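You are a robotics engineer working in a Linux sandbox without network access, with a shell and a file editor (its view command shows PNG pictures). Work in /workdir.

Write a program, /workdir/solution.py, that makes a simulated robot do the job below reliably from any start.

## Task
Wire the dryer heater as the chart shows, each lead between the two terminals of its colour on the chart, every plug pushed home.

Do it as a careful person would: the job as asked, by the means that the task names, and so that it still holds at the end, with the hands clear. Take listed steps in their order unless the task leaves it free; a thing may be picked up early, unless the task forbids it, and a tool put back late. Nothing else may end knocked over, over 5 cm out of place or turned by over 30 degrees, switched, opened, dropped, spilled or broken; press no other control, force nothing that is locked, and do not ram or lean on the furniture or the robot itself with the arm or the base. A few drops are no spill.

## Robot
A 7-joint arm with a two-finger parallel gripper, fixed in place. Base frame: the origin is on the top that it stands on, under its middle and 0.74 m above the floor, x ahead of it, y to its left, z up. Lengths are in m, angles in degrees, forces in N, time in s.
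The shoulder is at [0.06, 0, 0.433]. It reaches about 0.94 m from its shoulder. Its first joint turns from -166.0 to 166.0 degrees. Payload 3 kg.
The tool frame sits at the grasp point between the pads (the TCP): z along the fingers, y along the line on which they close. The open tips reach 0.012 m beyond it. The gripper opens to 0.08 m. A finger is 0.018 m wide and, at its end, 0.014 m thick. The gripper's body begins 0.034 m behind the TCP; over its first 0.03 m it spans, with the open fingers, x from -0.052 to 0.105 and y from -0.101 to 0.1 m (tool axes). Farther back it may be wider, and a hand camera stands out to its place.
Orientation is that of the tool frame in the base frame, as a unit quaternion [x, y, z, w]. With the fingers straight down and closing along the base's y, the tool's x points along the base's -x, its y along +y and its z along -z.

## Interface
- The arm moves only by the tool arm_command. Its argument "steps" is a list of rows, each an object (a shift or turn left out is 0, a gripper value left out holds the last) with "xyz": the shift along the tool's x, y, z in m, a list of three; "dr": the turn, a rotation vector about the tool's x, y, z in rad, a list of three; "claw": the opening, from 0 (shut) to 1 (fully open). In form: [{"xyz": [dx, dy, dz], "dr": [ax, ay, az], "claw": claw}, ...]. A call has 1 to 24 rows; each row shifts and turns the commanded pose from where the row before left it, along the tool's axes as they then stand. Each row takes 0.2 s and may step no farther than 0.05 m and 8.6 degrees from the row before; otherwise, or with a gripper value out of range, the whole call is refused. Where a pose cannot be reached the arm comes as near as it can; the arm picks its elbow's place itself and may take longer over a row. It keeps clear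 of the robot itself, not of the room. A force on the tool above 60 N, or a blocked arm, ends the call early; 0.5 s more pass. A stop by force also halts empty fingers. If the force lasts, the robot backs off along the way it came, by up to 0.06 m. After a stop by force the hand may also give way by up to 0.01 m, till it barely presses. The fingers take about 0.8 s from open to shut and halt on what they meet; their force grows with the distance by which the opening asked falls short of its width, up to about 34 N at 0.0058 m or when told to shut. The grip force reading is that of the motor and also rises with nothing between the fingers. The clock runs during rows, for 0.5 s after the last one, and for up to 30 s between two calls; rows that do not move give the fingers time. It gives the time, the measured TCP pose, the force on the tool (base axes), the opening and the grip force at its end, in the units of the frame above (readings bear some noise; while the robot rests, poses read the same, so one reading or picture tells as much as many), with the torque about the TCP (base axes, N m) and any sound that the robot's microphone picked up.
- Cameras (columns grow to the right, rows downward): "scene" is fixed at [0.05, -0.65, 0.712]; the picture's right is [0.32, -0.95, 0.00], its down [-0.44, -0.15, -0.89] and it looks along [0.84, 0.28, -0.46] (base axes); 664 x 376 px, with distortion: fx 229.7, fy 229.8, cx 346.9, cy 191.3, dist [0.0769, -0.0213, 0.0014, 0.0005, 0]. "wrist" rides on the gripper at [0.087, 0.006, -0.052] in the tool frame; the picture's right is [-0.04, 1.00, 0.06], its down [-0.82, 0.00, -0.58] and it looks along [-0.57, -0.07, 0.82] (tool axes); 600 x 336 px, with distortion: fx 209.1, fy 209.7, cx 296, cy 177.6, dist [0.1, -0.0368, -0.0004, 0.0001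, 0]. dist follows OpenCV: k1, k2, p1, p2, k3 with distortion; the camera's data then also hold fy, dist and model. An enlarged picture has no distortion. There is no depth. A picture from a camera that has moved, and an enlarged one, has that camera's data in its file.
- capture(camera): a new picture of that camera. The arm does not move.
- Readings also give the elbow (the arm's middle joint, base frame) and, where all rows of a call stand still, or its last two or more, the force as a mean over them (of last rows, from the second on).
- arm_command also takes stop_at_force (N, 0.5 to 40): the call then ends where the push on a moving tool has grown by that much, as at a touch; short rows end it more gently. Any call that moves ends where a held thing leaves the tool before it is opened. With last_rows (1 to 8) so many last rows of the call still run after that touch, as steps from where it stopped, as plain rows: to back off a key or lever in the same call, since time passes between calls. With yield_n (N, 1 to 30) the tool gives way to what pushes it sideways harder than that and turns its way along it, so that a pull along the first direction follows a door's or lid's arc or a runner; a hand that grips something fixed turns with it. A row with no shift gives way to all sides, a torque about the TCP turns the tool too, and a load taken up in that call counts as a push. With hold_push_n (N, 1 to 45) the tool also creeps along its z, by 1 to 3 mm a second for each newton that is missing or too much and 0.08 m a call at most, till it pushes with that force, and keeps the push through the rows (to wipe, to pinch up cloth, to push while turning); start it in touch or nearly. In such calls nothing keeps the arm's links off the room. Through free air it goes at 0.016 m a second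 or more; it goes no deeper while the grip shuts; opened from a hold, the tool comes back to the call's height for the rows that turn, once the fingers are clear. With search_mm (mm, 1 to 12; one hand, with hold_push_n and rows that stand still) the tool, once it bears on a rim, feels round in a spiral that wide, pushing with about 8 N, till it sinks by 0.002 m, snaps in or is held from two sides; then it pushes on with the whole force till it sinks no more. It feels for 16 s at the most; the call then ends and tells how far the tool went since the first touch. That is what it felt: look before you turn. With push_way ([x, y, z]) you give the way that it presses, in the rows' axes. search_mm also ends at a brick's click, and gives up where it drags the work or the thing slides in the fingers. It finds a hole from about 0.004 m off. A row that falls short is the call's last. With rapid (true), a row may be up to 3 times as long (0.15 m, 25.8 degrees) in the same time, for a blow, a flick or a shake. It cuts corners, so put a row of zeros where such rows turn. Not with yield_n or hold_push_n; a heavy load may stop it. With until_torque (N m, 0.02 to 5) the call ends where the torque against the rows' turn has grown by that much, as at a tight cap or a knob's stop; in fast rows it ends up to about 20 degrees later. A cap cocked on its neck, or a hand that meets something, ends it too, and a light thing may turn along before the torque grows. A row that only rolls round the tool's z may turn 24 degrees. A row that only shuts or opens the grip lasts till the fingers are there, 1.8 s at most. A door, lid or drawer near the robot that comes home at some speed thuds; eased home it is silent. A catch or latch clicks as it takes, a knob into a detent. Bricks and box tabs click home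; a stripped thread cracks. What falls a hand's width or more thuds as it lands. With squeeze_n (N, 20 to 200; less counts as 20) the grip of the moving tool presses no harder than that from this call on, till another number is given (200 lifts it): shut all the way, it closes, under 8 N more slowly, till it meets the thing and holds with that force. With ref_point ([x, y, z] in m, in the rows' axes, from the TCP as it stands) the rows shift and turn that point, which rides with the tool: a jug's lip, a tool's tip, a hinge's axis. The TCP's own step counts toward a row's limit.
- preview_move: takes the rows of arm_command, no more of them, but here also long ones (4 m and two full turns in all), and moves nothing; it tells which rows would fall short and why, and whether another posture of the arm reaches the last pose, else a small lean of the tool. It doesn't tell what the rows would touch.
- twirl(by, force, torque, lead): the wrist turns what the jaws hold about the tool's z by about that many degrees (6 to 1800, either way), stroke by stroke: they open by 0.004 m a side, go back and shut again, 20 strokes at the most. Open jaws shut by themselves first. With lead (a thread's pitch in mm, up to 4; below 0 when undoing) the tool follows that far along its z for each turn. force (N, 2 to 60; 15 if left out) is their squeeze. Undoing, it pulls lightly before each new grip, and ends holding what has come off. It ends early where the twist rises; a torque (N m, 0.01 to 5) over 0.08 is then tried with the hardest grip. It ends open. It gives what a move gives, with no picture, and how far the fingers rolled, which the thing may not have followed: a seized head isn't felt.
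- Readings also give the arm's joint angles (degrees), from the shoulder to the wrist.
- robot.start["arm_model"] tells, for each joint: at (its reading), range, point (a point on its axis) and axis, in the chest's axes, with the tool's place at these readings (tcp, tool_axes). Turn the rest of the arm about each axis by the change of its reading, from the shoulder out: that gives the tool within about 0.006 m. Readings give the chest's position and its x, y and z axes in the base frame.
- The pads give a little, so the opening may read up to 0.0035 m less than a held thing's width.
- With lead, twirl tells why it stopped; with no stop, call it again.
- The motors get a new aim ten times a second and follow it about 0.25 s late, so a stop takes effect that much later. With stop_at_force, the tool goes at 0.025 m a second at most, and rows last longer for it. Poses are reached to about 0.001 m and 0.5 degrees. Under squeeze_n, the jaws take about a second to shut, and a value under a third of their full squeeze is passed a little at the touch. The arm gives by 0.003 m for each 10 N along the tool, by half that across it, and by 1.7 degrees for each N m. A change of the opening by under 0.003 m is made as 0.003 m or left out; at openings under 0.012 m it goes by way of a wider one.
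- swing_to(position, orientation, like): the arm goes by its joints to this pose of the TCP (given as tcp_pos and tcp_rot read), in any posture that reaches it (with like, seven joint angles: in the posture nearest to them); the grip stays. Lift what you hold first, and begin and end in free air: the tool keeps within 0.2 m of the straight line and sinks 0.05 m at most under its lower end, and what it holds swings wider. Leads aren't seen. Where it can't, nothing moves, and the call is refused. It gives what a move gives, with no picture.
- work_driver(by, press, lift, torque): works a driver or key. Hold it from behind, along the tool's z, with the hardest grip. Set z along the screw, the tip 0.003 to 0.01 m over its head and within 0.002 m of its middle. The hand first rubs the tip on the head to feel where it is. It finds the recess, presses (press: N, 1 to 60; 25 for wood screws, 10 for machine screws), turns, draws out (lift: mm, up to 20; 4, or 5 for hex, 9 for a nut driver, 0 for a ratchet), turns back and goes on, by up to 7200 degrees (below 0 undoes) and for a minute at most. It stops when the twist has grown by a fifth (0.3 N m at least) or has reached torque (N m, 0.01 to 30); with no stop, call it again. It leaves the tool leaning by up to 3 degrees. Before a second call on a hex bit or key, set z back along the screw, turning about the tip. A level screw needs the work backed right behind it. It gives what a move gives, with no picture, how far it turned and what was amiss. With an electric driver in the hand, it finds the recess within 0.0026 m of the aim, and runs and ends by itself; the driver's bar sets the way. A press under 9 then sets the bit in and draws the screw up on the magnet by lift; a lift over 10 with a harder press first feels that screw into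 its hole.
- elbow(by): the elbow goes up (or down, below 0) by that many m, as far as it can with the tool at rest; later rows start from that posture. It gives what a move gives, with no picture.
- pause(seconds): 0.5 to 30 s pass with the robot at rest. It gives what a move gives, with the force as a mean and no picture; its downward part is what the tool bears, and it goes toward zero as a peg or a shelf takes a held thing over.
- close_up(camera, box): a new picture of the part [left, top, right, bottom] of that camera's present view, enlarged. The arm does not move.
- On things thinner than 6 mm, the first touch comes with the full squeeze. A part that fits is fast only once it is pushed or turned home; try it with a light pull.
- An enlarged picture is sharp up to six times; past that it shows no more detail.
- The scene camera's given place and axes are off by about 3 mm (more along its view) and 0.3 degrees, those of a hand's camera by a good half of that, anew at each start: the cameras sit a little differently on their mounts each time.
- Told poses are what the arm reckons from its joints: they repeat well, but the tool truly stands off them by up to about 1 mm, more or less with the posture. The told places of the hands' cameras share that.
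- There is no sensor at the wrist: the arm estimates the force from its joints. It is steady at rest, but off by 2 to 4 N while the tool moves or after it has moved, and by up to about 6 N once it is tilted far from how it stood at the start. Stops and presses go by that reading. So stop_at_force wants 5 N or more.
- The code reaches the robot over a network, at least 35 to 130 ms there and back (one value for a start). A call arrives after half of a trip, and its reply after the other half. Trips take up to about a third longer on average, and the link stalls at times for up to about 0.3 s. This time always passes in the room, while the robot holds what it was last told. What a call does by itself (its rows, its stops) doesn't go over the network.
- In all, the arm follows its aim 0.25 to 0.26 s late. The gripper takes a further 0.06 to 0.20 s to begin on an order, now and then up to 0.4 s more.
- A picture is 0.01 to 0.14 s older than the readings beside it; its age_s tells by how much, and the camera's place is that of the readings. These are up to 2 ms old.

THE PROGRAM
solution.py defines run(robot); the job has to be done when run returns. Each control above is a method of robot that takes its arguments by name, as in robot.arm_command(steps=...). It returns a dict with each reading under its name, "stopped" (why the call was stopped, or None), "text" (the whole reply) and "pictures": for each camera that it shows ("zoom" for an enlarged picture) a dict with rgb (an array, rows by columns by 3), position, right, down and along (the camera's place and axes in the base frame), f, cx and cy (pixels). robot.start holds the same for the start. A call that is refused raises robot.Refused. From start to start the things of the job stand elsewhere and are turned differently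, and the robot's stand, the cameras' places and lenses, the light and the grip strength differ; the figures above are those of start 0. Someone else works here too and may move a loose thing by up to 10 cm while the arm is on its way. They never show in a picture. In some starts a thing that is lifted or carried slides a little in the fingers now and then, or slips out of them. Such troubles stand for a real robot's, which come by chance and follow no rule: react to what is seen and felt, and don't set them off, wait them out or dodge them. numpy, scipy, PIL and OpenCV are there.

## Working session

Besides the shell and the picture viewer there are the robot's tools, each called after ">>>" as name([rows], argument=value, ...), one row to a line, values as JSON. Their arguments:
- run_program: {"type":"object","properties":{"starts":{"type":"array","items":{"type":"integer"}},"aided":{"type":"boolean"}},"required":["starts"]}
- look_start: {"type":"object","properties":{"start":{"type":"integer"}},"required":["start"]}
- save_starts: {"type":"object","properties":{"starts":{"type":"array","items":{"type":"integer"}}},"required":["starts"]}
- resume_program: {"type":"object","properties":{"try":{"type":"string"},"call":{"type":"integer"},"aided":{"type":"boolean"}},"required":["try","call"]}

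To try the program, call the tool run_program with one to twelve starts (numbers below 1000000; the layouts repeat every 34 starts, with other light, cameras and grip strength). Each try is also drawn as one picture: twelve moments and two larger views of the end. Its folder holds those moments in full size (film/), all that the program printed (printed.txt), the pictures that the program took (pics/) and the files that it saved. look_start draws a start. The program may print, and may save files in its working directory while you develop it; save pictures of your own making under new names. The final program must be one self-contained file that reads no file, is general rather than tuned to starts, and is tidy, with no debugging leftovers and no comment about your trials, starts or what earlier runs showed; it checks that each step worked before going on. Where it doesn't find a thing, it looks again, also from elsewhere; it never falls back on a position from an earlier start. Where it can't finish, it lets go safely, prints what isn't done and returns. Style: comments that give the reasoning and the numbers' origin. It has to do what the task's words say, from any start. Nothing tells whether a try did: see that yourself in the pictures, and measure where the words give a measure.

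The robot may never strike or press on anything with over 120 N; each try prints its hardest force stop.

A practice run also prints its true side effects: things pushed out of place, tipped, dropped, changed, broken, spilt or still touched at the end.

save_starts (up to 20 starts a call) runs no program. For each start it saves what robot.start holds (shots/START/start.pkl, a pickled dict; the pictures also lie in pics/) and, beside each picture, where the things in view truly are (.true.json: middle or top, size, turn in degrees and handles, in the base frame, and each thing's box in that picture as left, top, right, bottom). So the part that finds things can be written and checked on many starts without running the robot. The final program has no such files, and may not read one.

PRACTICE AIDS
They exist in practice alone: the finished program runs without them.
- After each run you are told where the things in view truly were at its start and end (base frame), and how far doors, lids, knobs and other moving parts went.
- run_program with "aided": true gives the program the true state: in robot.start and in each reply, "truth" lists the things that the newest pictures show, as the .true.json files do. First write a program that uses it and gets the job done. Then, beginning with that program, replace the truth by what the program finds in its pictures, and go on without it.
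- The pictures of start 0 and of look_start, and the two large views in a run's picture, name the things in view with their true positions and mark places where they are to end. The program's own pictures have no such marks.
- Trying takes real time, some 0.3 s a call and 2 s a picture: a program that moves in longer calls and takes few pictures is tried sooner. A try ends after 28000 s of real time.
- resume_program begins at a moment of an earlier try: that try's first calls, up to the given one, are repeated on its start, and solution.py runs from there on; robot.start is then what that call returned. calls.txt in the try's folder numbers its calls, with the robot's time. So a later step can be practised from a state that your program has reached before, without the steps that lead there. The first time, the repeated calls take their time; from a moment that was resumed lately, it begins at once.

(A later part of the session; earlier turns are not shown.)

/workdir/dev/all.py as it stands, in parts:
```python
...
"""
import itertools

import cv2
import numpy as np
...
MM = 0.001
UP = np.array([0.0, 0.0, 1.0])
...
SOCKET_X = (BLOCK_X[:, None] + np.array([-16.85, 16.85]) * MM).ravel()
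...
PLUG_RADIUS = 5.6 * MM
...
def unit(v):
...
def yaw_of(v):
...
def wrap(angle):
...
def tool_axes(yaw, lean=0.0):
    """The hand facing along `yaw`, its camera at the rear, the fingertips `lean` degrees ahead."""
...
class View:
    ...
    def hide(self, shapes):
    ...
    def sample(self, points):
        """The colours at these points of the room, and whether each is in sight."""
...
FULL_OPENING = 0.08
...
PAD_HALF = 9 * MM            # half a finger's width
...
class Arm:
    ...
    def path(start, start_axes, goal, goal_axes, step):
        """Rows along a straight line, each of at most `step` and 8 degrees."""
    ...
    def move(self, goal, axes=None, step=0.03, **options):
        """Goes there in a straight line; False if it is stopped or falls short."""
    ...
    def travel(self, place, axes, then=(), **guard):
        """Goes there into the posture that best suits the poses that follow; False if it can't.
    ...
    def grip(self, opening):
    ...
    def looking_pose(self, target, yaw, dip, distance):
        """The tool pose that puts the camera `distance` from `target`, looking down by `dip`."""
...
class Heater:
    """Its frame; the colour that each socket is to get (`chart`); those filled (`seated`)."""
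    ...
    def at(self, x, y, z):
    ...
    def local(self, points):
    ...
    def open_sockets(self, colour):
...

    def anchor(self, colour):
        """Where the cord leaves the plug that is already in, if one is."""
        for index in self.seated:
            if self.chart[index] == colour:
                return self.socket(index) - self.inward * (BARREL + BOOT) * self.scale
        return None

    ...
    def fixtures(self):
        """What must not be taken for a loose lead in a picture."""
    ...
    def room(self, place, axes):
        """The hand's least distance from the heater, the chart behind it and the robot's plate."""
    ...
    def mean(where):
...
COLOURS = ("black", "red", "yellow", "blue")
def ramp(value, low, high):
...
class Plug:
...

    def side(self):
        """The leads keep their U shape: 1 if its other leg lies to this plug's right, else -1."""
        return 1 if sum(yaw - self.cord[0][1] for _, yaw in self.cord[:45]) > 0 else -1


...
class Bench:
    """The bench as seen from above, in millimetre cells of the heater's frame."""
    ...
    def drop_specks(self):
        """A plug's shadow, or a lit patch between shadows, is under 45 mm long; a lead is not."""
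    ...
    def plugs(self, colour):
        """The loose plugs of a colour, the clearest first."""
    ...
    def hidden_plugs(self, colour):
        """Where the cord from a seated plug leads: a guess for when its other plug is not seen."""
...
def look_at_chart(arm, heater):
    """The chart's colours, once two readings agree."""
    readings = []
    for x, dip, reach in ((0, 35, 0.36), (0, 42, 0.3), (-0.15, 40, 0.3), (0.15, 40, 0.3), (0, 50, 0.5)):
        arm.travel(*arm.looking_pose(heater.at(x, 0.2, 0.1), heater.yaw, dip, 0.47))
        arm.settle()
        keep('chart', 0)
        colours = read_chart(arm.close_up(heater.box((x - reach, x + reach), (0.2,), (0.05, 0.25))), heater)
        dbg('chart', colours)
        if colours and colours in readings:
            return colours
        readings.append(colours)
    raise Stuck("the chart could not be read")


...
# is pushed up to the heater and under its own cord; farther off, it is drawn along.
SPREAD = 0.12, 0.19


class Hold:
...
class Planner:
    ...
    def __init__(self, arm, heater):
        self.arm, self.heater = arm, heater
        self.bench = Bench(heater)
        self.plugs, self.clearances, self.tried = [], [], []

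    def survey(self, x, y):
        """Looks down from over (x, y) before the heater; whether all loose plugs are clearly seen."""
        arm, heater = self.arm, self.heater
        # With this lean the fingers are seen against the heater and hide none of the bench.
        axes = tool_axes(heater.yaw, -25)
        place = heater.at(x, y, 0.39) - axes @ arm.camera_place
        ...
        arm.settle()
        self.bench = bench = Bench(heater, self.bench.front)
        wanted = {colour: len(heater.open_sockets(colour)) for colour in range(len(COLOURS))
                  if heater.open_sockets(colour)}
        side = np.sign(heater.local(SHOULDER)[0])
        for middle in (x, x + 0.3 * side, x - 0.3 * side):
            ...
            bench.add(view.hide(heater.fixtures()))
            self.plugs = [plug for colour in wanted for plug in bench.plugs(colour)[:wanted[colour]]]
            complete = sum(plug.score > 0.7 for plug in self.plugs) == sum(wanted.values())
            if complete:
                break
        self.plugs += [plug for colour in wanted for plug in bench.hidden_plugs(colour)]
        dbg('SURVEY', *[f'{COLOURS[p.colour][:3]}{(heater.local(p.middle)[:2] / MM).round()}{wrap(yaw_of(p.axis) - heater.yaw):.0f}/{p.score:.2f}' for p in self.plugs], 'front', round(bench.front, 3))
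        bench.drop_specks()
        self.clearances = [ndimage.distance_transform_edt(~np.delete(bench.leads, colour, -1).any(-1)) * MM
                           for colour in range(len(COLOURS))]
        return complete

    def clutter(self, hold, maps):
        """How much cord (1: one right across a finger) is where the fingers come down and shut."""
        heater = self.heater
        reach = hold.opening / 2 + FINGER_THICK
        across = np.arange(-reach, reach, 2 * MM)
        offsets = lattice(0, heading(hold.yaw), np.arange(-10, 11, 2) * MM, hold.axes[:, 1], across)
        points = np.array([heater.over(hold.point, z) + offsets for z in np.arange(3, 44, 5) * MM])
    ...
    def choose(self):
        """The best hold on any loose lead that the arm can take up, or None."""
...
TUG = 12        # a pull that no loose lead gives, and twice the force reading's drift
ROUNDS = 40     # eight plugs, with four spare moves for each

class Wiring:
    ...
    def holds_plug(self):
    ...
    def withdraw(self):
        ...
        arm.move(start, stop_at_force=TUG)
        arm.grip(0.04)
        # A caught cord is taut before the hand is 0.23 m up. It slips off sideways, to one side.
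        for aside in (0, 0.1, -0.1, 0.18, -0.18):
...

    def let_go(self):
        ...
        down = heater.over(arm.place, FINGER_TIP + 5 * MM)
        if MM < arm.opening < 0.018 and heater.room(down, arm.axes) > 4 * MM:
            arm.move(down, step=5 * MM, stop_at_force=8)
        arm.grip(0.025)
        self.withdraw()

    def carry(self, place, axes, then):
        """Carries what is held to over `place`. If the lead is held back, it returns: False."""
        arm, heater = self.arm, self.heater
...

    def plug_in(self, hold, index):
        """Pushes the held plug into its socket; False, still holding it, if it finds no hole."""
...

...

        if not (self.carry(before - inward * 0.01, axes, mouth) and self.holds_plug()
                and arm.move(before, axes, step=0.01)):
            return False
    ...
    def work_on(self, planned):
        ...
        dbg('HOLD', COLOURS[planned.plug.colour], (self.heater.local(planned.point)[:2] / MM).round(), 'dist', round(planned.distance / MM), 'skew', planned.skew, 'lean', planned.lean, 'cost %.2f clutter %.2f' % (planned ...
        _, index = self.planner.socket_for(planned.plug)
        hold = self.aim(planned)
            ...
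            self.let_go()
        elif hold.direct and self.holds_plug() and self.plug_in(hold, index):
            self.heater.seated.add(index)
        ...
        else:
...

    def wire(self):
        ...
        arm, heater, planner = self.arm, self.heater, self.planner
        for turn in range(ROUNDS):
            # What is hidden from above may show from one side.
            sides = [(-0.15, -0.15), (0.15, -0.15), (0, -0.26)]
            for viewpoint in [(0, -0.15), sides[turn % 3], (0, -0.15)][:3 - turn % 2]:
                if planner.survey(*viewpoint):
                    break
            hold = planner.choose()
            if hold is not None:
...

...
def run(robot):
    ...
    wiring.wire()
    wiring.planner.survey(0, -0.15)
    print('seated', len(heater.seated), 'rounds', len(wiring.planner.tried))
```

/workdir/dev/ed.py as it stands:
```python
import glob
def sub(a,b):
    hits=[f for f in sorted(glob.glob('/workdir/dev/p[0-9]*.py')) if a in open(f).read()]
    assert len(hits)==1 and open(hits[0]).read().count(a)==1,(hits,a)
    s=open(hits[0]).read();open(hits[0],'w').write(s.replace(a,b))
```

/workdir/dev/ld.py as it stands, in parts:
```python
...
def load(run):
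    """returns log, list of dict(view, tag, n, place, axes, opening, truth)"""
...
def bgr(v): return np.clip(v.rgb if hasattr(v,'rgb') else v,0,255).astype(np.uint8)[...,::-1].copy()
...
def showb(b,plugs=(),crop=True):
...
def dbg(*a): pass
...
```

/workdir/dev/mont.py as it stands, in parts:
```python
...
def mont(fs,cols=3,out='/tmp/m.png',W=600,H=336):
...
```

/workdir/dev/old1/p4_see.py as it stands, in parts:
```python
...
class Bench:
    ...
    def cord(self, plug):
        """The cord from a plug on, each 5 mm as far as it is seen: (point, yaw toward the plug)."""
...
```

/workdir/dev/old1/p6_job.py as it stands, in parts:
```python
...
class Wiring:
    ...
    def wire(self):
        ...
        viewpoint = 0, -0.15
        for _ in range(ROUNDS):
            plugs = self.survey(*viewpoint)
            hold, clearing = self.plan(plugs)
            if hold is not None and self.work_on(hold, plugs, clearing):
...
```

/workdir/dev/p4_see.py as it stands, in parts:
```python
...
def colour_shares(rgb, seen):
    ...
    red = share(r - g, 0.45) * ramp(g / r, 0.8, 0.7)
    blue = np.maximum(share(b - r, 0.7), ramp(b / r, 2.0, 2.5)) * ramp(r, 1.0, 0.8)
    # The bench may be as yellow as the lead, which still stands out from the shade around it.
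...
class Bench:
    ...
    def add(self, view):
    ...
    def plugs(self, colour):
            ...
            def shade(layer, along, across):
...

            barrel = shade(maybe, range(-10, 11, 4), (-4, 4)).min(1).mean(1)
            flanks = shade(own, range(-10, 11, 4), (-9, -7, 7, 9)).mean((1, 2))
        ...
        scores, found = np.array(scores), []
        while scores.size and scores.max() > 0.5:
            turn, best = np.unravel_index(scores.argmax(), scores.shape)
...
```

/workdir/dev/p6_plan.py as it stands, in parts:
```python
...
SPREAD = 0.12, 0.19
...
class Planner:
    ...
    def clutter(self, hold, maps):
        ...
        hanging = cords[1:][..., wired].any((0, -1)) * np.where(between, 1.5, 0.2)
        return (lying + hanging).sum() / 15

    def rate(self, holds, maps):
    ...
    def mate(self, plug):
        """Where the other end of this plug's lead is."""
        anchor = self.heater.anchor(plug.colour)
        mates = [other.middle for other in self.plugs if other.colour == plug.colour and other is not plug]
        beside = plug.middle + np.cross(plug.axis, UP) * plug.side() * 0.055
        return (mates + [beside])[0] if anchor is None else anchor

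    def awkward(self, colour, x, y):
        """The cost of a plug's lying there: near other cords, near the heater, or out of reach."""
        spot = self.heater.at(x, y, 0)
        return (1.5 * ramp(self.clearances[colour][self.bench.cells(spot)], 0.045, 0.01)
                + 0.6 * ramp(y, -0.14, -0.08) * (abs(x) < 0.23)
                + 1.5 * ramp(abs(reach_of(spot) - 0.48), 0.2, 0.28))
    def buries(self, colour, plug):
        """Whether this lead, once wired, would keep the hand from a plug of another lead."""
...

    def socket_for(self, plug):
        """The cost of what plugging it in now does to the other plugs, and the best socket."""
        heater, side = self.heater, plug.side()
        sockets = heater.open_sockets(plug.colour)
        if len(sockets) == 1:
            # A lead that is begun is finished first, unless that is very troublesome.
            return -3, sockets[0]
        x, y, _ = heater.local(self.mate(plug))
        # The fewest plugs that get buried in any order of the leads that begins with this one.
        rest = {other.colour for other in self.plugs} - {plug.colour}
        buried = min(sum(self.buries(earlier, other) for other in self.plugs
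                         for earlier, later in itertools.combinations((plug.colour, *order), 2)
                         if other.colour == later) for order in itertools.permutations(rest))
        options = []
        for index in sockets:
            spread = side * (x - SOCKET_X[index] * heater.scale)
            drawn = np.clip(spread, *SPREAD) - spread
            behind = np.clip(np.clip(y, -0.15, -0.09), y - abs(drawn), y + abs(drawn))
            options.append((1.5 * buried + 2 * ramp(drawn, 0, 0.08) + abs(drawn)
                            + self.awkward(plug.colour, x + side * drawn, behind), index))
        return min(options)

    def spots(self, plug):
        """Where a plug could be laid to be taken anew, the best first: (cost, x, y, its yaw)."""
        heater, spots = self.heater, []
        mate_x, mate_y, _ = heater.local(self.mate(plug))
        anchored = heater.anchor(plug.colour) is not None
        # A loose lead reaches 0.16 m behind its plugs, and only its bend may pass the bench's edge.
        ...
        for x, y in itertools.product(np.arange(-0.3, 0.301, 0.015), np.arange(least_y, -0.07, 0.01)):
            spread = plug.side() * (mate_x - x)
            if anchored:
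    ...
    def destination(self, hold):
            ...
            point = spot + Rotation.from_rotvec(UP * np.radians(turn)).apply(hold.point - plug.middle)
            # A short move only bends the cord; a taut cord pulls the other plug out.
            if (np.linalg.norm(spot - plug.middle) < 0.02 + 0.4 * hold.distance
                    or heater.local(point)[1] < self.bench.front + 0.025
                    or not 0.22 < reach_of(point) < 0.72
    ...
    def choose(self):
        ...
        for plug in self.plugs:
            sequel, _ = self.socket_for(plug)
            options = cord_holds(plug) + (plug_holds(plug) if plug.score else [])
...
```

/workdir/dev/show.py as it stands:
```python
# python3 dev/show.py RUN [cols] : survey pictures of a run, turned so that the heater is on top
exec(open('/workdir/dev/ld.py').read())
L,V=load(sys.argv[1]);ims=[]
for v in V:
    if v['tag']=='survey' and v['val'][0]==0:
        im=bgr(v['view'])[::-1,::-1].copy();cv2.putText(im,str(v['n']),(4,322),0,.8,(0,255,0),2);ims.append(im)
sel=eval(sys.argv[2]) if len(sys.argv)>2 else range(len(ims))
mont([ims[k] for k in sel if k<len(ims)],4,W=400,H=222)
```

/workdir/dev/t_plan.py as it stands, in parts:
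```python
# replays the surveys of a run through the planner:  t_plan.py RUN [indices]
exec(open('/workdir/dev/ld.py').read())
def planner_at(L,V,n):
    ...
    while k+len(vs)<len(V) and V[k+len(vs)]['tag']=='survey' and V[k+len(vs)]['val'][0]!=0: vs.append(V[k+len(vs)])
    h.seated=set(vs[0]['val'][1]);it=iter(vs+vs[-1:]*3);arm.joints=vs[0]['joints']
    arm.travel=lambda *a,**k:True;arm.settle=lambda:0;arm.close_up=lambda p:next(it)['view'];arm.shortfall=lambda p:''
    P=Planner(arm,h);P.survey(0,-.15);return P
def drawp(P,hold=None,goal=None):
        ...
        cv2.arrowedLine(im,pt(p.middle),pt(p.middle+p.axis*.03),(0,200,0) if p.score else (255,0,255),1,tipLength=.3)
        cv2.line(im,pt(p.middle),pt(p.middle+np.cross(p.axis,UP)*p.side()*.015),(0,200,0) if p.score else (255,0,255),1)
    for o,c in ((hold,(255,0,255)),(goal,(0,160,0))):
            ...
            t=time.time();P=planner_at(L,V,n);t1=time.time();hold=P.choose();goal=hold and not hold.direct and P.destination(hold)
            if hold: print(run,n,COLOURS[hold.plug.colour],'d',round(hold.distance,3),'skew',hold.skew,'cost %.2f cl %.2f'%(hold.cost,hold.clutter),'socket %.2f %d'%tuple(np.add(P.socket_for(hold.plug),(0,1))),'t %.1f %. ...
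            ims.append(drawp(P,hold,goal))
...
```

View /tmp/m.png

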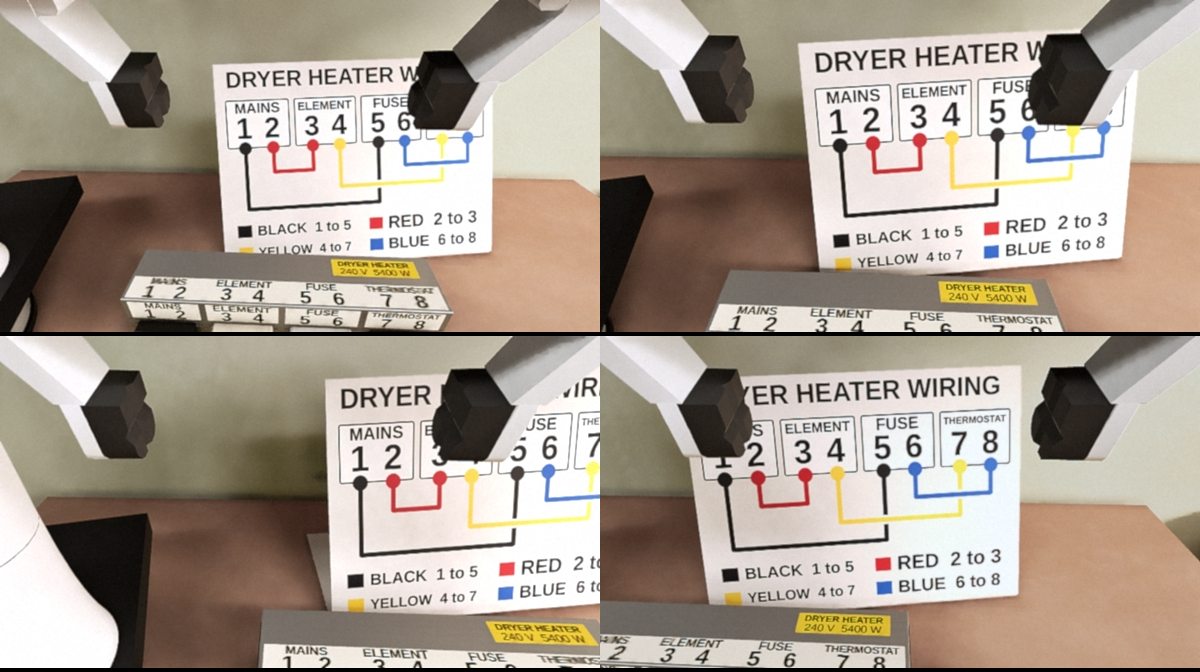

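```bash
cd /workdir/dev; python3 - <<'EOF'
from ed import sub
sub('''    for x, dip, reach in ((0, 35, 0.36), (0, 42, 0.3), (-0.15, 40, 0.3), (0.15, 40, 0.3), (0, 50, 0.5)):
        arm.travel(*arm.looking_pose(heater.at(x, 0.2, 0.1), heater.yaw, dip, 0.47))''','''    for x, dip, reach in ((0, 25, 0.36), (0, 30, 0.32), (-0.12, 28, 0.3), (0.12, 28, 0.3),
                          (0, 20, 0.5), (-0.2, 22, 0.36), (0.2, 22, 0.36)):
        # It stands behind the heater. Aiming over its middle keeps the fingertips off the dots.
        arm.travel(*arm.looking_pose(heater.at(x, 0.26, 0.17), heater.yaw, dip, 0.44))''')
sub('''    def survey(self, x, y):
        """Looks down from over (x, y) before the heater; whether all loose plugs are clearly seen."""''','''    def look_down(self, x, y):
        """The bench and the loose plugs as seen from over (x, y) before the heater."""''')
sub('''        self.bench = bench = Bench(heater, self.bench.front)
        wanted = {colour: len(heater.open_sockets(colour)) for colour in range(len(COLOURS))
                  if heater.open_sockets(colour)}
''','''        bench, wanted = Bench(heater, self.bench.front), heater.wanted()
''')
sub('''            self.plugs = [plug for colour in wanted for plug in bench.plugs(colour)[:wanted[colour]]]
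            complete = sum(plug.score > 0.7 for plug in self.plugs) == sum(wanted.values())
            if complete:
                break
        self.plugs += [plug for colour in wanted for plug in bench.hidden_plugs(colour)]
        dbg('SURVEY', *[f'{COLOURS[p.colour][:3]}{(heater.local(p.middle)[:2] / MM).round()}{wrap(yaw_of(p.axis) - heater.yaw):.0f}/{p.score:.2f}' for p in self.plugs], 'front', round(bench.front, 3))
        bench.drop_specks()
        self.clearances = [ndimage.distance_transform_edt(~np.delete(bench.leads, colour, -1).any(-1)) * MM
                           for colour in range(len(COLOURS))]
        return complete
''','''            plugs = [plug for colour in wanted for plug in bench.plugs(colour)[:wanted[colour]]]
            if sum(plug.score > CLEARLY for plug in plugs) == sum(wanted.values()):
                break
        plugs += [plug for colour in wanted for plug in bench.hidden_plugs(colour)]
        dbg('SURVEY', *[f'{COLOURS[p.colour][:3]}{(heater.local(p.middle)[:2] / MM).round()}{wrap(yaw_of(p.axis) - heater.yaw):.0f}/{p.score:.2f}' for p in plugs], 'front', round(bench.front, 3))
        return bench, plugs

    def survey(self):
        """Looks from above, and from one side too if some lead shows no plug clearly."""
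        self.bench, self.plugs = self.look_down(0, -0.15)
        if set(self.heater.wanted()) - {plug.colour for plug in self.plugs if plug.score > CLEARLY}:
            self.bench, self.plugs = max((self.bench, self.plugs), self.look_down(*next(self.sides)),
                                         key=lambda look: sum(plug.score + 0.1 for plug in look[1]))
        self.bench.drop_specks()
        others = [np.delete(self.bench.leads, colour, -1).any(-1) for colour in range(len(COLOURS))]
        self.clearances = [ndimage.distance_transform_edt(~leads) * MM for leads in others]
''')
sub('''        self.plugs, self.clearances, self.tried = [], [], []
''','''        self.plugs, self.clearances, self.tried = [], [], []
        self.sides = itertools.cycle([(-0.18, -0.15), (0.18, -0.15), (0, -0.26)])
''')
sub('''SPREAD = 0.12, 0.19
''','''SPREAD = 0.12, 0.19
CLEARLY = 0.7               # a plug in plain view scores over this; shadows and crossings do not
''')
sub('''    def anchor(self, colour):''','''    def wanted(self):
        """How many plugs of each colour are still loose."""
        return Counter(self.chart[k] for k in range(8) if k not in self.seated)

    def anchor(self, colour):''')
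sub('import itertools\n','import itertools\nfrom collections import Counter\n')
sub('''        for turn in range(ROUNDS):
            # What is hidden from above may show from one side.
            sides = [(-0.15, -0.15), (0.15, -0.15), (0, -0.26)]
            for viewpoint in [(0, -0.15), sides[turn % 3], (0, -0.15)][:3 - turn % 2]:
                if planner.survey(*viewpoint):
                    break
''','''        for _ in range(ROUNDS):
            planner.survey()
''')
sub('wiring.planner.survey(0, -0.15)','wiring.planner.survey()')
sub('ROUNDS = 40 ','ROUNDS = 24 ')
exec(open('/workdir/dev/ld.py').read())
for s,c in ((1,(.596,.222,.142)),(6,(.329,.354,.131)),(9,(.359,.399,.125)),(19,(.623,-.132,.137)),(33,(.599,.128,.127)),(24,(.614,.101,.136)),(28,(.534,.094,.126)),(21,(.394,.474,.128))):
    L=pickle.load(open(f'/workdir/runs/018_start{s}/log.pkl','rb'));h=Heater(*[e['value'] for e in L if e['call']=='keep' and e['name']=='h'][-1]);print(s,h.local(np.array(c)),end=' ')
EOF
sed -i 's/P.survey(0,-.15)/P.survey()/; s/vs\[-1:\]\*3/vs[-1:]*6/' t_plan.py; cd ..; python3 dev/t_plan.py 017_start6 "[290]"; dev/mk
```

```text
1 [0.08 0.25 0.14] 6 [-0.08  0.23  0.13] 9 [-0.08  0.26  0.13] 19 [0.1  0.23 0.14] 33 [0.11 0.27 0.13] 24 [-0.08  0.26  0.14] 28 [0.06 0.25 0.13] 21 [-0.03  0.24  0.13] 017_start6 290 yellow d 0.097 skew 0 cost -1.45 cl 0.00 socket -3.00 4 t 0.8 0.6
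```

>>> run_program(starts=[33,9])

```text
start 33: the program ran to its end; ended at 759 s after 518 calls; force stops 0; side effects: none; picture: runs/019_start33/film.png
truly, at the start (base frame, m): yellow lead middle [0.175, -0.253, -0.007]; yellow plug middle [0.185, -0.151, -0.004], turned -21.0 degrees; yellow plug middle [0.237, -0.172, -0.004], turned -21.0 degrees; black lead middle [0.337, -0.241, -0.007]; black plug middle [0.302, -0.144, -0.004], turned 4.0 degrees; black plug middle [0.358, -0.14, -0.004], turned 4.0 degrees; red lead middle [0.479, -0.255, -0.005]; red plug middle [0.482, -0.155, -0.004], turned -17.0 degrees; red plug middle [0.535, -0.171, -0.004], turned -17.0 degrees; blue lead middle [0.426, -0.332, -0.007]; blue plug middle [0.458, -0.234, -0.004], turned -34.0 degrees; blue plug middle [0.504, -0.265, -0.004], turned -34.0 degrees
truly, at the end (base frame, m): yellow lead middle [0.442, -0.204, 0.024]; yellow plug middle [0.527, -0.145, 0.034], turned -15.0 degrees; yellow plug middle [0.395, -0.11, 0.034], turned -14.0 degrees; black lead middle [0.339, -0.187, 0.014]; black plug middle [0.278, -0.08, 0.034], turned -14.0 degrees; black plug middle [0.444, -0.123, 0.034], turned -15.0 degrees; red lead middle [0.313, -0.181, 0.019]; red plug middle [0.36, -0.102, 0.034], turned -15.0 degrees; red plug middle [0.312, -0.089, 0.034], turned -14.0 degrees; blue lead middle [0.496, -0.235, 0.015]; blue plug middle [0.478, -0.132, 0.034], turned -14.0 degrees; blue plug middle [0.561, -0.153, 0.034], turned -14.0 degrees; wiring chart middle [0.599, 0.128, 0.127], turned -6.0 degrees
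seated 8 rounds 15
real 717 cpu 62

start 9: the program ran to its end; ended at 1203 s after 777 calls; force stops 0; side effects: none; picture: runs/019_start9/film.png
truly, at the start (base frame, m): yellow lead middle [0.206, -0.025, -0.002]; yellow plug middle [0.167, 0.067, 0.0], turned 7.0 degrees; yellow plug middle [0.217, 0.077, 0.001], turned 7.0 degrees; black lead middle [0.236, -0.013, -0.002]; black plug middle [0.277, 0.085, 0.0], turned -36.0 degrees; black plug middle [0.318, 0.042, 0.0], turned -38.0 degrees; red lead middle [0.54, -0.037, -0.001]; red plug middle [0.495, 0.054, 0.0], turned 6.0 degrees; red plug middle [0.55, 0.06, 0.0], turned 6.0 degrees; blue lead middle [0.537, -0.114, -0.003]; blue plug middle [0.508, -0.016, 0.0], turned 1.0 degrees; blue plug middle [0.564, -0.015, 0.0], turned 1.0 degrees
truly, at the end (base frame, m): yellow lead middle [0.489, 0.035, 0.021]; yellow plug middle [0.413, 0.124, 0.038], turned 1.0 degrees; yellow plug middle [0.55, 0.127, 0.038], turned 1.0 degrees; black lead middle [0.38, 0.037, 0.019]; black plug middle [0.293, 0.124, 0.038], turned 1.0 degrees; black plug middle [0.464, 0.125, 0.038], turned 0.0 degrees; red lead middle [0.36, 0.031, 0.02]; red plug middle [0.327, 0.124, 0.038], turned 1.0 degrees; red plug middle [0.378, 0.125, 0.038], turned 1.0 degrees; blue lead middle [0.58, 0.074, 0.03]; blue plug middle [0.499, 0.127, 0.038], turned -179.0 degrees; blue plug middle [0.585, 0.128, 0.038], turned -179.0 degrees; wiring chart middle [0.359, 0.399, 0.125], turned 18.0 degrees
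seated 8 rounds 23
real 1141 cpu 77
```

```bash
cd /workdir; dev/tx runs/019_*; python3 dev/show.py 019_start9 "[0,3,5,7,9,11,13,15,17,19,21,-1]"
```

```text
== 019_start33 bla5/9
 @79 black [-102 -68] s-20 l10 c-2.74 z5.2 y36 p0.7 0.85 B -10 10 0.0 T-1.2 -6.4 G10.3 ENTER 1 [-0 2.6 -0.5] SEARCH [-0.2 14.1 0] it sank and PUSH 14.1 0N snap S |
 @111 red [69 -71] d37 c1.82 CORD 0 -2 0.76 T-1.3 -4.9 G2.1 LAY [16 -186] 0 S |
 @138 red [-12 -160] c0.63 z4.7 y49 p-3.0 0.66 T-1.1 -6.0 G10.5 ENTER 3 [-0.2 9.3 -1] PUSH 14.6 11N snap S S |
 @177 red [123 -42] s30 l10 c-2.20 cl0.13 z5.1 y-25 p0.4 0.76 FAILED S S |
 @194 red [99 -99] d67 c-1.66 CORD 0 -2 0.76 T3.1 -0.5 T2.3 -1.3 G2.1 LAY [70 -156] -70 S S | red2/17
 @267 blue [82 -128] c2.05 cl0.17 z4.6 y-1 p0.2 0.76 B 0 0 0.1 T9.7 5.1 T9.3 4.7 FAILED S |
 @290 blue [82 -128] s-10 c1.29 cl0.03 z4.6 y-1 p-0.5 0.73 B -10 0 0.03 T9.4 4.7 T8.7 4.0 FAILED S |
 @313 blue [54 -114] c2.50 z4.7 y-15 p0.7 0.74 T8.5 3.8 T7.5 2.8 FAILED S |
 @336 blue [83 -163] d37 c3.07 CORD 0 -2 0.79 T-1.1 -4.7 G2.1 LAY [135 -186] 0 S | blu8/8 blu6/11 yel4/11 yel7/11
 CHECK snap . . . . . . . . S |
== 019_start9 bla5/12
 @81 black [-144 -78] d57 l12 c-1.08 cl0.53 CORD 0 0 0.53 B 0 12 0.0 T-1.5 -7.1 G3.1 LAY [-37 -133] 43 S |
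 @118 black [-78 -92] l10 c-2.63 cl0.17 z5.9 y39 p-0.7 0.90 B -10 0 0.1 T10.1 4.2 T10.1 4.2 FAILED S |
 @142 black [-78 -92] s-10 c-2.04 cl0.27 z5.1 y39 p0.6 0.90 B -10 0 0.13 T9.6 4.5 T9.6 4.5 FAILED S |
 @164 black [-78 -92] s10 l10 c-1.10 z5.3 y39 p0.2 0.92 B -20 10 0.23 T9.7 4.4 T9.6 4.3 FAILED S |
 @190 black [-56 -118] d37 l12 c-0.81 cl1.03 CORD 0 -4 0.81 B 0 12 0.9 T7.6 6.0 T7.6 6.0 FAILED S |
 @212 black [-29 -148] d77 c-0.92 cl0.83 CORD 0 -4 0.79 B 0 0 0.6 T2.3 0.7 T2.4 0.8 G3.1 LAY [-47 -175] 111 S |
 @243 black [-96 -166] d47 c-1.61 CORD 0 2 0.78 T-1.4 -9.0 G4.8 LAY [-44 -161] 76 S | bla1/12 red2/13
 @341 red [44 -110] d67 c-1.65 CORD 0 -2 0.74 T-1.5 -5.1 G2.4 LAY [11 -143] -31 S |
 @369 red [24 -119] d37 c-1.73 cl0.07 CORD 1 -4 0.75 T-1.5 -3.1 G2.0 LAY [-6 -149] -66 S | red3/11
 @432 blue [66 -203] d47 c2.76 CORD 0 -2 0.76 T-1.4 -5.0 G2.0 LAY [166 -196] -3 S | blu6/7
 @496 blue [7 -142] d137 c-1.29 cl0.03 CORD 0 -2 0.73 T-1.4 -5.0 G2.4 LAY [46 -136] -58 S S |
 @529 blue [42 -112] d107 c-0.98 CORD 0 8 0.8 T5.1 -8.5 G2.0 LAY [156 -147] -50 !555 thud S |
 @557 blue [-36 -189] d97 c-1.05 cl0.53 CORD 1 6 0.69 B 0 0 0.33 T4.4 -7.2 G2.0 LAY [170 -139] 19 SNAG 0 S | blu8/14 yel4/16
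 @665 yellow [27 -124] d117 c-1.41 CORD 0 -2 0.74 T-1.4 -5.0 G2.0 LAY [-10 -166] 81 S |
 @692 yellow [11 -142] d77 c-1.61 CORD 0 6 0.75 T2.5 -9.1 G2.0 LAY [32 -165] -62 S | yel7/8
 CHECK snap . . . . . . . . S |
```

View /tmp/m.png

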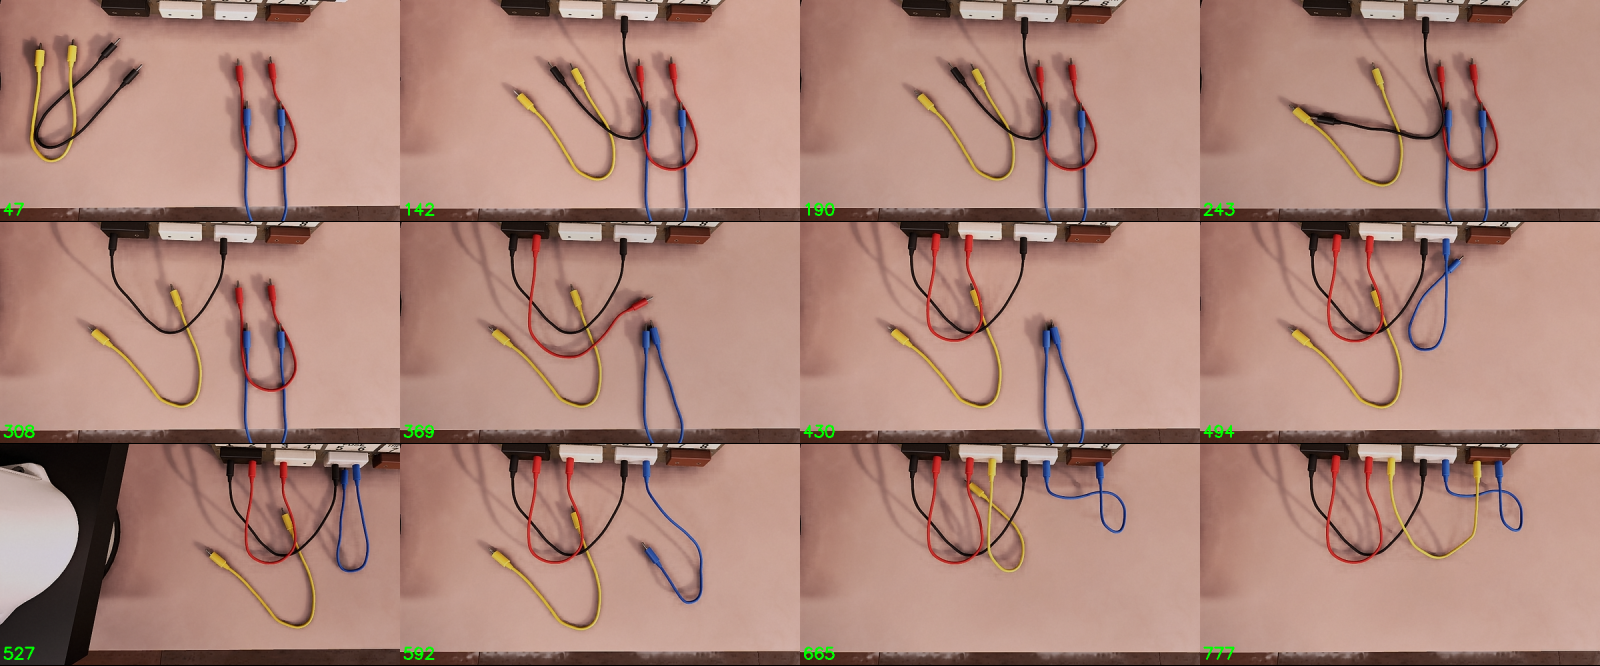

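```bash
cd /workdir; grep -B3 -m1 "TOUCH.* 5.1" runs/019_start33/dbg.txt | cut -c1-130; grep -B3 -m1 "TOUCH.* 3.8" runs/019_start33/dbg.txt | cut -c1-130;  grep "FIT" runs/019_start33/dbg.txt | sed -n '6,8p'; grep -B6 "#555 " runs/019_start9/dbg.txt | cut -c1-130; grep -A3 "FIT.*yaw -25" runs/019_start33/dbg.txt | cut -c1-200; python3 - <<'EOF'
exec(open('/workdir/dev/ld.py').read())
L,V=load('019_start33')
c=[v for v in V if v['tag']=='close']
ims=[bgr([v for v in c if v['n']>n][1]['view'])[::-1,::-1] for n in (177,267,313)]
ims+=[bgr(v['view'])[::-1,::-1] for v in V if v['n'] in (111,177,267)]
mont(ims,3,W=500,H=280)
EOF
```

```text
   #278 arm_c 1 404.5 [0.4698, -0.252, 0.1169] [-0.9, 0.0, 0.0] 0.0187 [-31, 27, 0, 138, 0, 14, -107]  
   #279 arm_c 5 406.1 [0.47, -0.2514, 0.0326] [-3.2, 2.2, 1.7] 0.0187 [-31, 41, 0, 132, 0, 5, -106]  
   #280 arm_c 11 408.5 [0.4701, -0.2525, 0.0136] [-1.3, 1.4, 2.7] 0.0187 [-31, 45, 0, 130, 0, 4, -105]  stopped in row 9: the forc
TOUCH [ 0.4 -0.4  9.7] 5.1
   #324 arm_c 1 471.1 [0.4464, -0.2286, 0.1174] [-1.2, -0.6, 2.9] 0.0187 [-31, 24, 0, 144, -1, 10, -90]  
   #325 arm_c 5 472.7 [0.4452, -0.2285, 0.032] [0.1, 2.3, 1.8] 0.0187 [-31, 40, 0, 138, -2, 1, -89]  
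   #326 arm_c 11 475.1 [0.4462, -0.2287, 0.0124] [0.6, -0.2, 2.2] 0.0185 [-31, 44, 0, 136, -2, 0, -89]  stopped in row 9: the forc
TOUCH [0.  0.  8.5] 3.8
FIT [  82.2 -126.2    4.6] yaw -1 pitch 0.2 score 0.76
FIT [  82.3 -126.2    4.6] yaw -1 pitch -0.5 score 0.73
FIT [  54.2 -109.4    4.7] yaw -15 pitch 0.7 score 0.74
   #550 arm_c 2 845.0 [0.5962, -0.0087, 0.012] [1.2, 1.1, 1.9] 0.0252 [4, 48, -3, 119, 14, 11, -52]  
   #551 arm_c 3 848.1 [0.5963, -0.009, 0.0768] [0.3, 0.0, 0.1] 0.0252 [6, 38, -5, 125, 12, 16, -51]  
   #552 arm_c 2 849.4 [0.5963, -0.009, 0.0768] [1.3, 0.6, 0.8] 0.0401 [6, 38, -5, 125, 12, 16, -51]  
   #553 arm_c 5 856.0 [0.5968, -0.0078, 0.2258] [1.4, 2.6, -1.2] 0.0401 [12, 17, -12, 130, 7, 32, -47]  
travel [0.4442 0.0454 0.3051] 91 [ 15. -12.   0. 152. -32.  51. -53.] 0.2
   #554 swing 0 857.4 [0.5203, 0.019, 0.2645] [1.2, 1.5, 1.4] 0.0401 [14, 2, -9, 143, -21, 36, -45]  
   #555 swing 0 858.6 [0.4441, 0.0449, 0.3055] [3.9, 1.7, 3.2] 0.0401 [14, -12, 0, 152, -32, 50, -53] thud 
FIT [124.4 -39.8   5.1] yaw -25 pitch 0.4 score 0.76
FAILED
travel [ 0.3977 -0.1991  0.3004] 76 [-29. -14.   5. 157. -39.  39. -69.] 0.9
   #186 swing 0 269.9 [0.3976, -0.1987, 0.3003] [-0.9, 0.8, 0.4] 0.0397 [-30, -14, 6, 157, -38, 38, -69]  
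```

View /tmp/m.png

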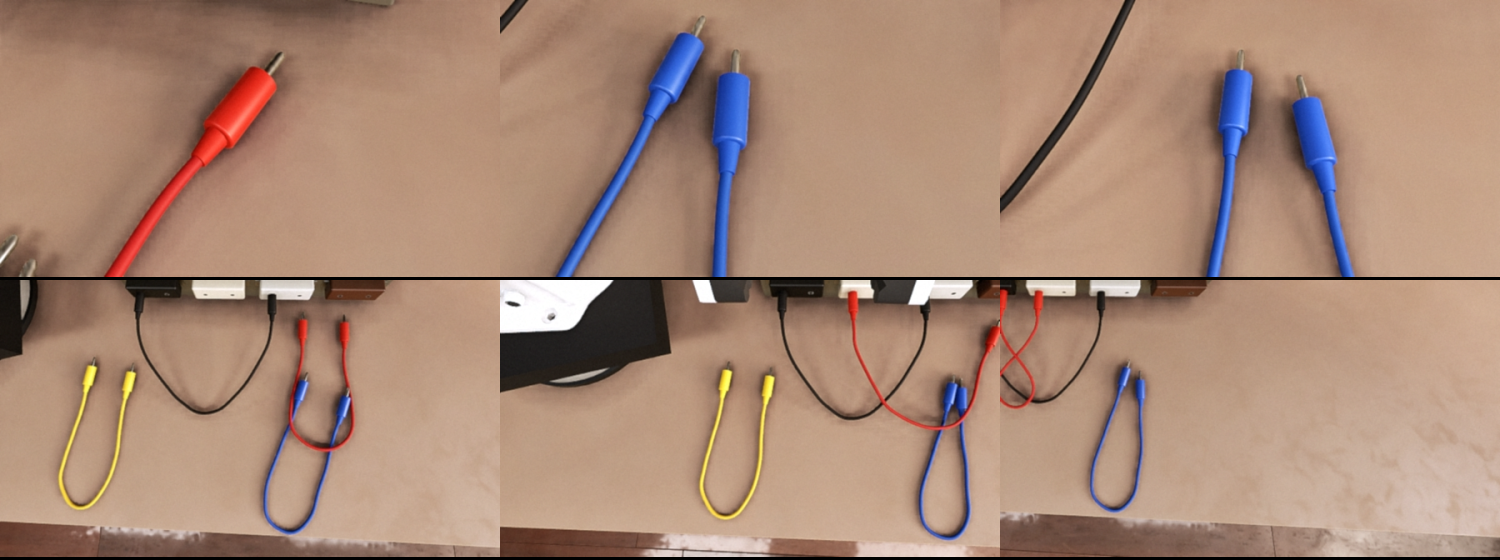

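```bash
cd /workdir/dev; python3 - <<'EOF'
from ed import sub
sub('''        return (lying + hanging).sum() / 15
''','''        # A finger that lands on another plug stays too high to grip.
        barrels = np.array([plug.middle + plug.axis * along * MM - hold.point for plug in self.plugs
                            for along in (-14, -7, 0, 7) if plug.score and plug is not hold.plug])
        apart = abs(barrels.reshape(-1, 3) @ tool_axes(hold.yaw)[:, :2]) - (PAD_HALF, reach)
        return (lying + hanging).sum() / 15 + 2.5 * (apart.max(1) < PLUG_RADIUS + 2 * MM).any()
''')
sub('''    def side(self):
        """The leads keep their U shape: 1 if its other leg lies to this plug's right, else -1."""
        return 1 if sum(yaw - self.cord[0][1] for _, yaw in self.cord[:45]) > 0 else -1
''','''    def bend(self):
        """The leads keep their U shape: up to 1 if it bends to this plug's right, to -1 if left."""
        return np.clip(sum(yaw - self.cord[0][1] for _, yaw in self.cord[:45]) / 2000, -1, 1)
''')
sub('''        """Where the other end of this plug's lead is."""
        anchor = self.heater.anchor(plug.colour)
        mates = [other.middle for other in self.plugs if other.colour == plug.colour and other is not plug]
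        beside = plug.middle + np.cross(plug.axis, UP) * plug.side() * 0.055
        return (mates + [beside])[0] if anchor is None else anchor
''','''        """The x and y of the lead's other end, and its side: 1 if to this plug's right, or -1."""
        right = np.cross(plug.axis, UP)
        mate = self.heater.anchor(plug.colour)
        if mate is None:
            mate = next((other.middle for other in self.plugs
                         if other.colour == plug.colour and other is not plug),
                        plug.middle + right * plug.bend() * 0.055)
        leaning = plug.bend() + np.clip((mate - plug.middle) @ right / 0.03, -0.5, 0.5)
        return *self.heater.local(mate)[:2], 1 if leaning > 0 else -1
''')
s=open('p6_plan.py').read()
a=s.index('    def socket_for');b=s.index('    def spots')
s=s[:a]+'''    def socket_for(self, plug):
        """What plugging it in now costs the other plugs; the best socket; the x to go by way of."""
        heater = self.heater
        sockets = heater.open_sockets(plug.colour)
        if len(sockets) == 1:
            # A lead that is begun is finished first, unless that is very troublesome.
            return -3, sockets[0], []
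        # The fewest plugs that get buried in any order of the leads that begins with this one.
        rest = {other.colour for other in self.plugs} - {plug.colour}
        buried = min(sum(self.buries(earlier, other) for other in self.plugs
                         for earlier, later in itertools.combinations((plug.colour, *order), 2)
                         if other.colour == later) for order in itertools.permutations(rest))
        x, y, side = self.mate(plug)
        options = []
        for index in sockets:
            offset = x - SOCKET_X[index] * heater.scale
            crossed = side * offset < -0.03
            way = -side if crossed else side
            pushed = np.clip(way * offset, *SPREAD) - way * offset
            behind = np.clip(np.clip(y, -0.15, -0.09), y - abs(pushed), y + abs(pushed))
            # Spread first by a detour, the lead pushes its free plug aside instead of ahead.
            detour = [np.clip(x - way * SPREAD[1], -0.19, 0.19)] if pushed > 0 else []
            options.append((buried + 1.5 * crossed + 12 * max(pushed, 0) + abs(pushed)
                            + self.awkward(plug.colour, x + way * pushed, behind), index, detour))
        return min(options)

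'''+s[b:]
open('p6_plan.py','w').write(s)
sub('''        mate_x, mate_y, _ = heater.local(self.mate(plug))''','''        mate_x, mate_y, side = self.mate(plug)''')
sub('spread = plug.side() * (mate_x - x)','spread = side * (mate_x - x)')
sub('''            sequel, _ = self.socket_for(plug)''','''            sequel = self.socket_for(plug)[0]''')
sub('0.045, 0.01)\n                + 0.6 * ramp(y, -0.14, -0.08)','0.055, 0.015)\n                + ramp(y, -0.15, -0.08)')
sub('''            # A short move only bends the cord; a taut cord pulls the other plug out.
            if (np.linalg.norm(spot - plug.middle) < 0.02 + 0.4 * hold.distance
''','''            # The cord bends before the plug follows; a taut cord would pull the other plug out.
            point += unit(spot - plug.middle) * 0.25 * hold.distance
            if (np.linalg.norm(spot - plug.middle) < 0.03 + 0.2 * hold.distance
''')
sub('''    def plug_in(self, hold, index):''','''    def plug_in(self, hold, index, detour):''')
sub('''        if not (self.carry(before - inward * 0.01, axes, mouth) and self.holds_plug()
                and arm.move(before, axes, step=0.01)):''','''        stops = [heater.at(x, -0.055, 0) for x in detour] + [before - inward * 0.01]
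        dbg('VIA %.0f' % (detour[0] / MM) if detour else '')
        if not (all(self.carry(stop, axes, mouth) for stop in stops) and self.holds_plug()
                and arm.move(before, axes, step=0.01)):''')
sub('''        _, index = self.planner.socket_for(planned.plug)''','''        _, index, detour = self.planner.socket_for(planned.plug)''')
sub('self.plug_in(hold, index):','self.plug_in(hold, index, detour):')
sub('''        if MM < arm.opening < 0.018 and heater.room(down, arm.axes) > 4 * MM:
            arm.move(down, step=5 * MM, stop_at_force=8)
        arm.grip(0.025)
''','''        if MM < arm.opening < 0.018 and heater.room(down, arm.axes) > 4 * MM:
            arm.move(down, step=5 * MM, stop_at_force=8)
            # A cord springs up and aside, and must not come to rest against a finger.
            arm.grip(FULL_OPENING)
        else:
            arm.grip(0.025)
''')
sub('''        arm.grip(0.04)
        # A caught''','''        arm.grip(FULL_OPENING)
        # A caught''')
sub('ROUNDS = 24 ','ROUNDS = 30 ')
EOF
sed -i 's/p.side()/p.bend()/; s/tuple(np.add(P.socket_for(hold.plug),(0,1)))/tuple(np.add(P.socket_for(hold.plug)[:2],(0,1))),np.array(P.socket_for(hold.plug)[2])/' t_plan.py; sed -i 's/G\\S+ ENTER/G\\S+(?: VIA \\S+)? ENTER/; s|out+=f. {m\[1\]}{m\[2\]}/{m\[3\]}.|out+=f" {m[1]}{m[2]}/{m[3]}"+"v"*("VIA" in t)|' tx; cd ..; python3 dev/t_plan.py 019_start9 "[118,308,341,430,494,17,-6,665]" 019_start33 "[111,267]"; dev/mk
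```

```text
019_start9 118 black d 0.077 skew 0 cost -0.81 cl 0.97 socket -3.00 1 [] t 1.2 1.6
019_start9 308 red d 0 skew 0 cost 2.01 cl 0.00 socket 1.92 2 [] t 0.9 1.2
019_start9 341 red d 0.067 skew 0 cost -1.65 cl 0.00 socket -3.00 3 [] t 1.0 1.2
019_start9 430 blue d 0.047 skew 0 cost 2.19 cl 0.00 socket 0.95 8 [0.19] t 2.1 0.8
019_start9 494 blue d 0.137 skew 0 cost -1.29 cl 0.03 socket -3.00 8 [] t 2.7 0.7
019_start9 527 blue d 0.107 skew 0 cost -0.98 cl 0.00 socket -3.00 8 [] t 4.6 0.7
019_start9 592 blue d 0 skew 0 cost -2.98 cl 0.00 socket -3.00 8 [] t 1.8 0.7
019_start9 665 yellow d 0.117 skew 0 cost -1.41 cl 0.00 socket -3.00 7 [] t 0.7 0.3
019_start33 111 red d 0.037 skew 0 cost 2.22 cl 0.00 socket 1.00 3 [] t 1.0 1.1
019_start33 267 blue d 0 skew 0 cost 1.15 cl 0.13 socket 1.04 8 [0.19] t 2.5 0.2
```

```bash
cd /workdir; python3 - <<'EOF'
import sys;sys.path.insert(0,'dev')
from t_plan import *
L,V=load('019_start33');P=planner_at(L,V,267);h=P.heater
for p in P.plugs: print(p.colour,h.local(p.middle)/MM,wrap(yaw_of(p.axis)-h.yaw),p.score)
o=P.choose();print(h.local(o.point)/MM,o.opening)
EOF
```

```text
3 [  82.  -126.     5.6] 2.3307901635745907 0.87338746
[  82.1 -128.5    5.6] 0.0182
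```

```bash
cd /workdir; grep SURVEY runs/019_start33/dbg.txt | sed -n '5,13p' | tr -s ' ' | cut -c7-150; python3 - <<'EOF'
import sys;sys.path.insert(0,'dev')
from t_plan import *
L,V=load('019_start33');ims=[]
S=[v['n'] for v in V if v['tag']=='survey' and v['val'][0]==0];print(S)
for n in (S[4],267):
    P=planner_at(L,V,n);v=[v for v in V if v['n']==n][0]
    ims+=[showb(P.bench,[])[130:330,620:820],bgr(v['view'].sample(P.bench.points)[0])[::-1][130:330,620:820]]
mont(ims,4,W=300,H=300)
EOF
```

```text
 red[124. -40.]-28/0.56 yel[-162. -108.]-10/0.96 yel[-218. -106.]-4/0.92 blu[ 64. -114.]-16/0.86 blu[ 74. -120.]-4/0.71 red[130. -29.]-27/0.00 f
 red[124. -40.]-22/0.80 yel[-162. -108.]-4/1.00 yel[-218. -102.]-4/0.98 blu[ 62. -116.]-16/0.85 blu[ 76. -118.]-10/0.76 red[131. -28.]-30/0.00 f
 red[124. -40.]-28/0.60 yel[-162. -108.]-4/0.95 yel[-218. -102.]-10/0.91 blu[ 64. -114.]-16/0.86 blu[ 74. -120.]2/0.68 red[130. -29.]-27/0.00 fr
 red[126. -38.]-28/0.92 yel[-162. -114.]-4/0.87 yel[-218. -104.]2/0.80 blu[ 64. -114.]-16/0.86 blu[ 76. -120.]-10/0.71 red[128. -31.]-15/0.00 fr
 red[ 136. -142.]-82/0.93 yel[-162. -108.]-4/0.96 yel[-218. -102.]-10/0.92 blu[ 82. -126.]2/0.63 blu[ 60. -108.]-16/0.53 red[ 144. -142.]-105/0.
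 red[ 136. -142.]-88/0.99 yel[-162. -110.]-4/0.95 yel[-218. -104.]-4/0.92 blu[ 82. -126.]-4/0.95 blu[ 60. -110.]-16/0.70 red[ 147. -140.]-105/0.
 yel[-162. -108.]-4/0.96 yel[-216. -102.]-4/0.92 blu[ 82. -126.]2/0.90 blu[ 60. -112.]-16/0.59 front -0.289
 yel[-162. -110.]-4/0.95 yel[-218. -106.]-4/0.92 blu[ 82. -126.]2/0.92 front -0.289
 yel[-162. -110.]-4/0.95 yel[-216. -102.]-4/0.93 blu[ 84. -126.]-4/0.92 blu[ 54. -112.]-10/0.64 front -0.289
[47, 79, 111, 138, 171, 177, 188, 193, 221, 226, 265, 288, 311, 334, 363, 394, 426, 458, 518]
```

View /tmp/m.png

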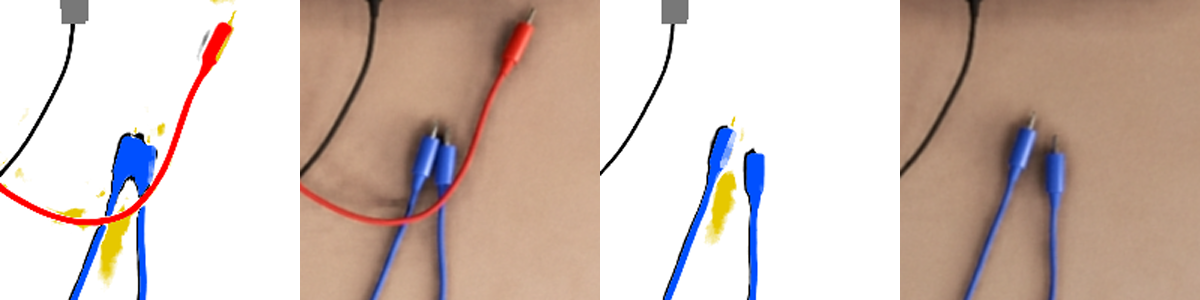

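```bash
cd /workdir; cat > dev/t_score.py <<'EOF'
exec(open('/workdir/dev/ld.py').read())
src=open('/workdir/dev/p4_see.py').read().replace('scores.max() > 0.5','scores.max() > 0.3')
old='barrel = shade(maybe, range(-10, 11, 4), (-4, 4)).min(1).mean(1)'
var={'a':src,'b':src.replace(old,'barrel = np.mean([shade(maybe, range(-10, 11, 4), (-half, half)).min(1) for half in (3, 4)], axis=(0, 2))')}
var['c']=var['b'].replace('ramp(r, 1.0, 0.8)','ramp(r - 0.3 * (b - r), 0.85, 0.65)')
T={k:[] for k in var};F={k:[] for k in var};B={}
for k,s in var.items(): g=dict(globals());exec(s,g);B[k]=g['Bench'];B[k].trace=lambda *a:[]
for run in sys.argv[1:]:
    L,V=load(run.split('/')[-1]);h=Heater(*V[-1]['K']['h']);h.chart=[0,1,1,2,0,3,2,3]
    for v in [v for v in V if v['tag']=='survey' and v['val'][0]==0][:12:2]:
        h.seated=set(v['val'][1])
        for k in var:
            b=B[k](h);b.add(v['view'].hide(h.fixtures()))
            for c,n in h.wanted().items():
                s=[p.score for p in b.plugs(c)]+[0]*3;T[k]+=s[:n];F[k].append(s[n])
for k in var: print(k,'true',np.histogram(T[k],[0,.3,.5,.6,.7,.8,2])[0],'false',np.histogram(F[k],[0,.3,.5,.6,.7,.8,2])[0])
EOF
time python3 dev/t_score.py runs/017_* runs/019_* runs/018_start{19,21,24,28}
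```

```text
a true [  2   1   3   6  10 228] false [91 33  3  5  2  1]
b true [  2   0   0   6  11 231] false [85 36  6  3  4  1]
c true [  2   0   0   2  13 233] false [85 37  5  3  4  1]
real	1m24.118s
user	1m24.047s
sys	0m0.749s
```

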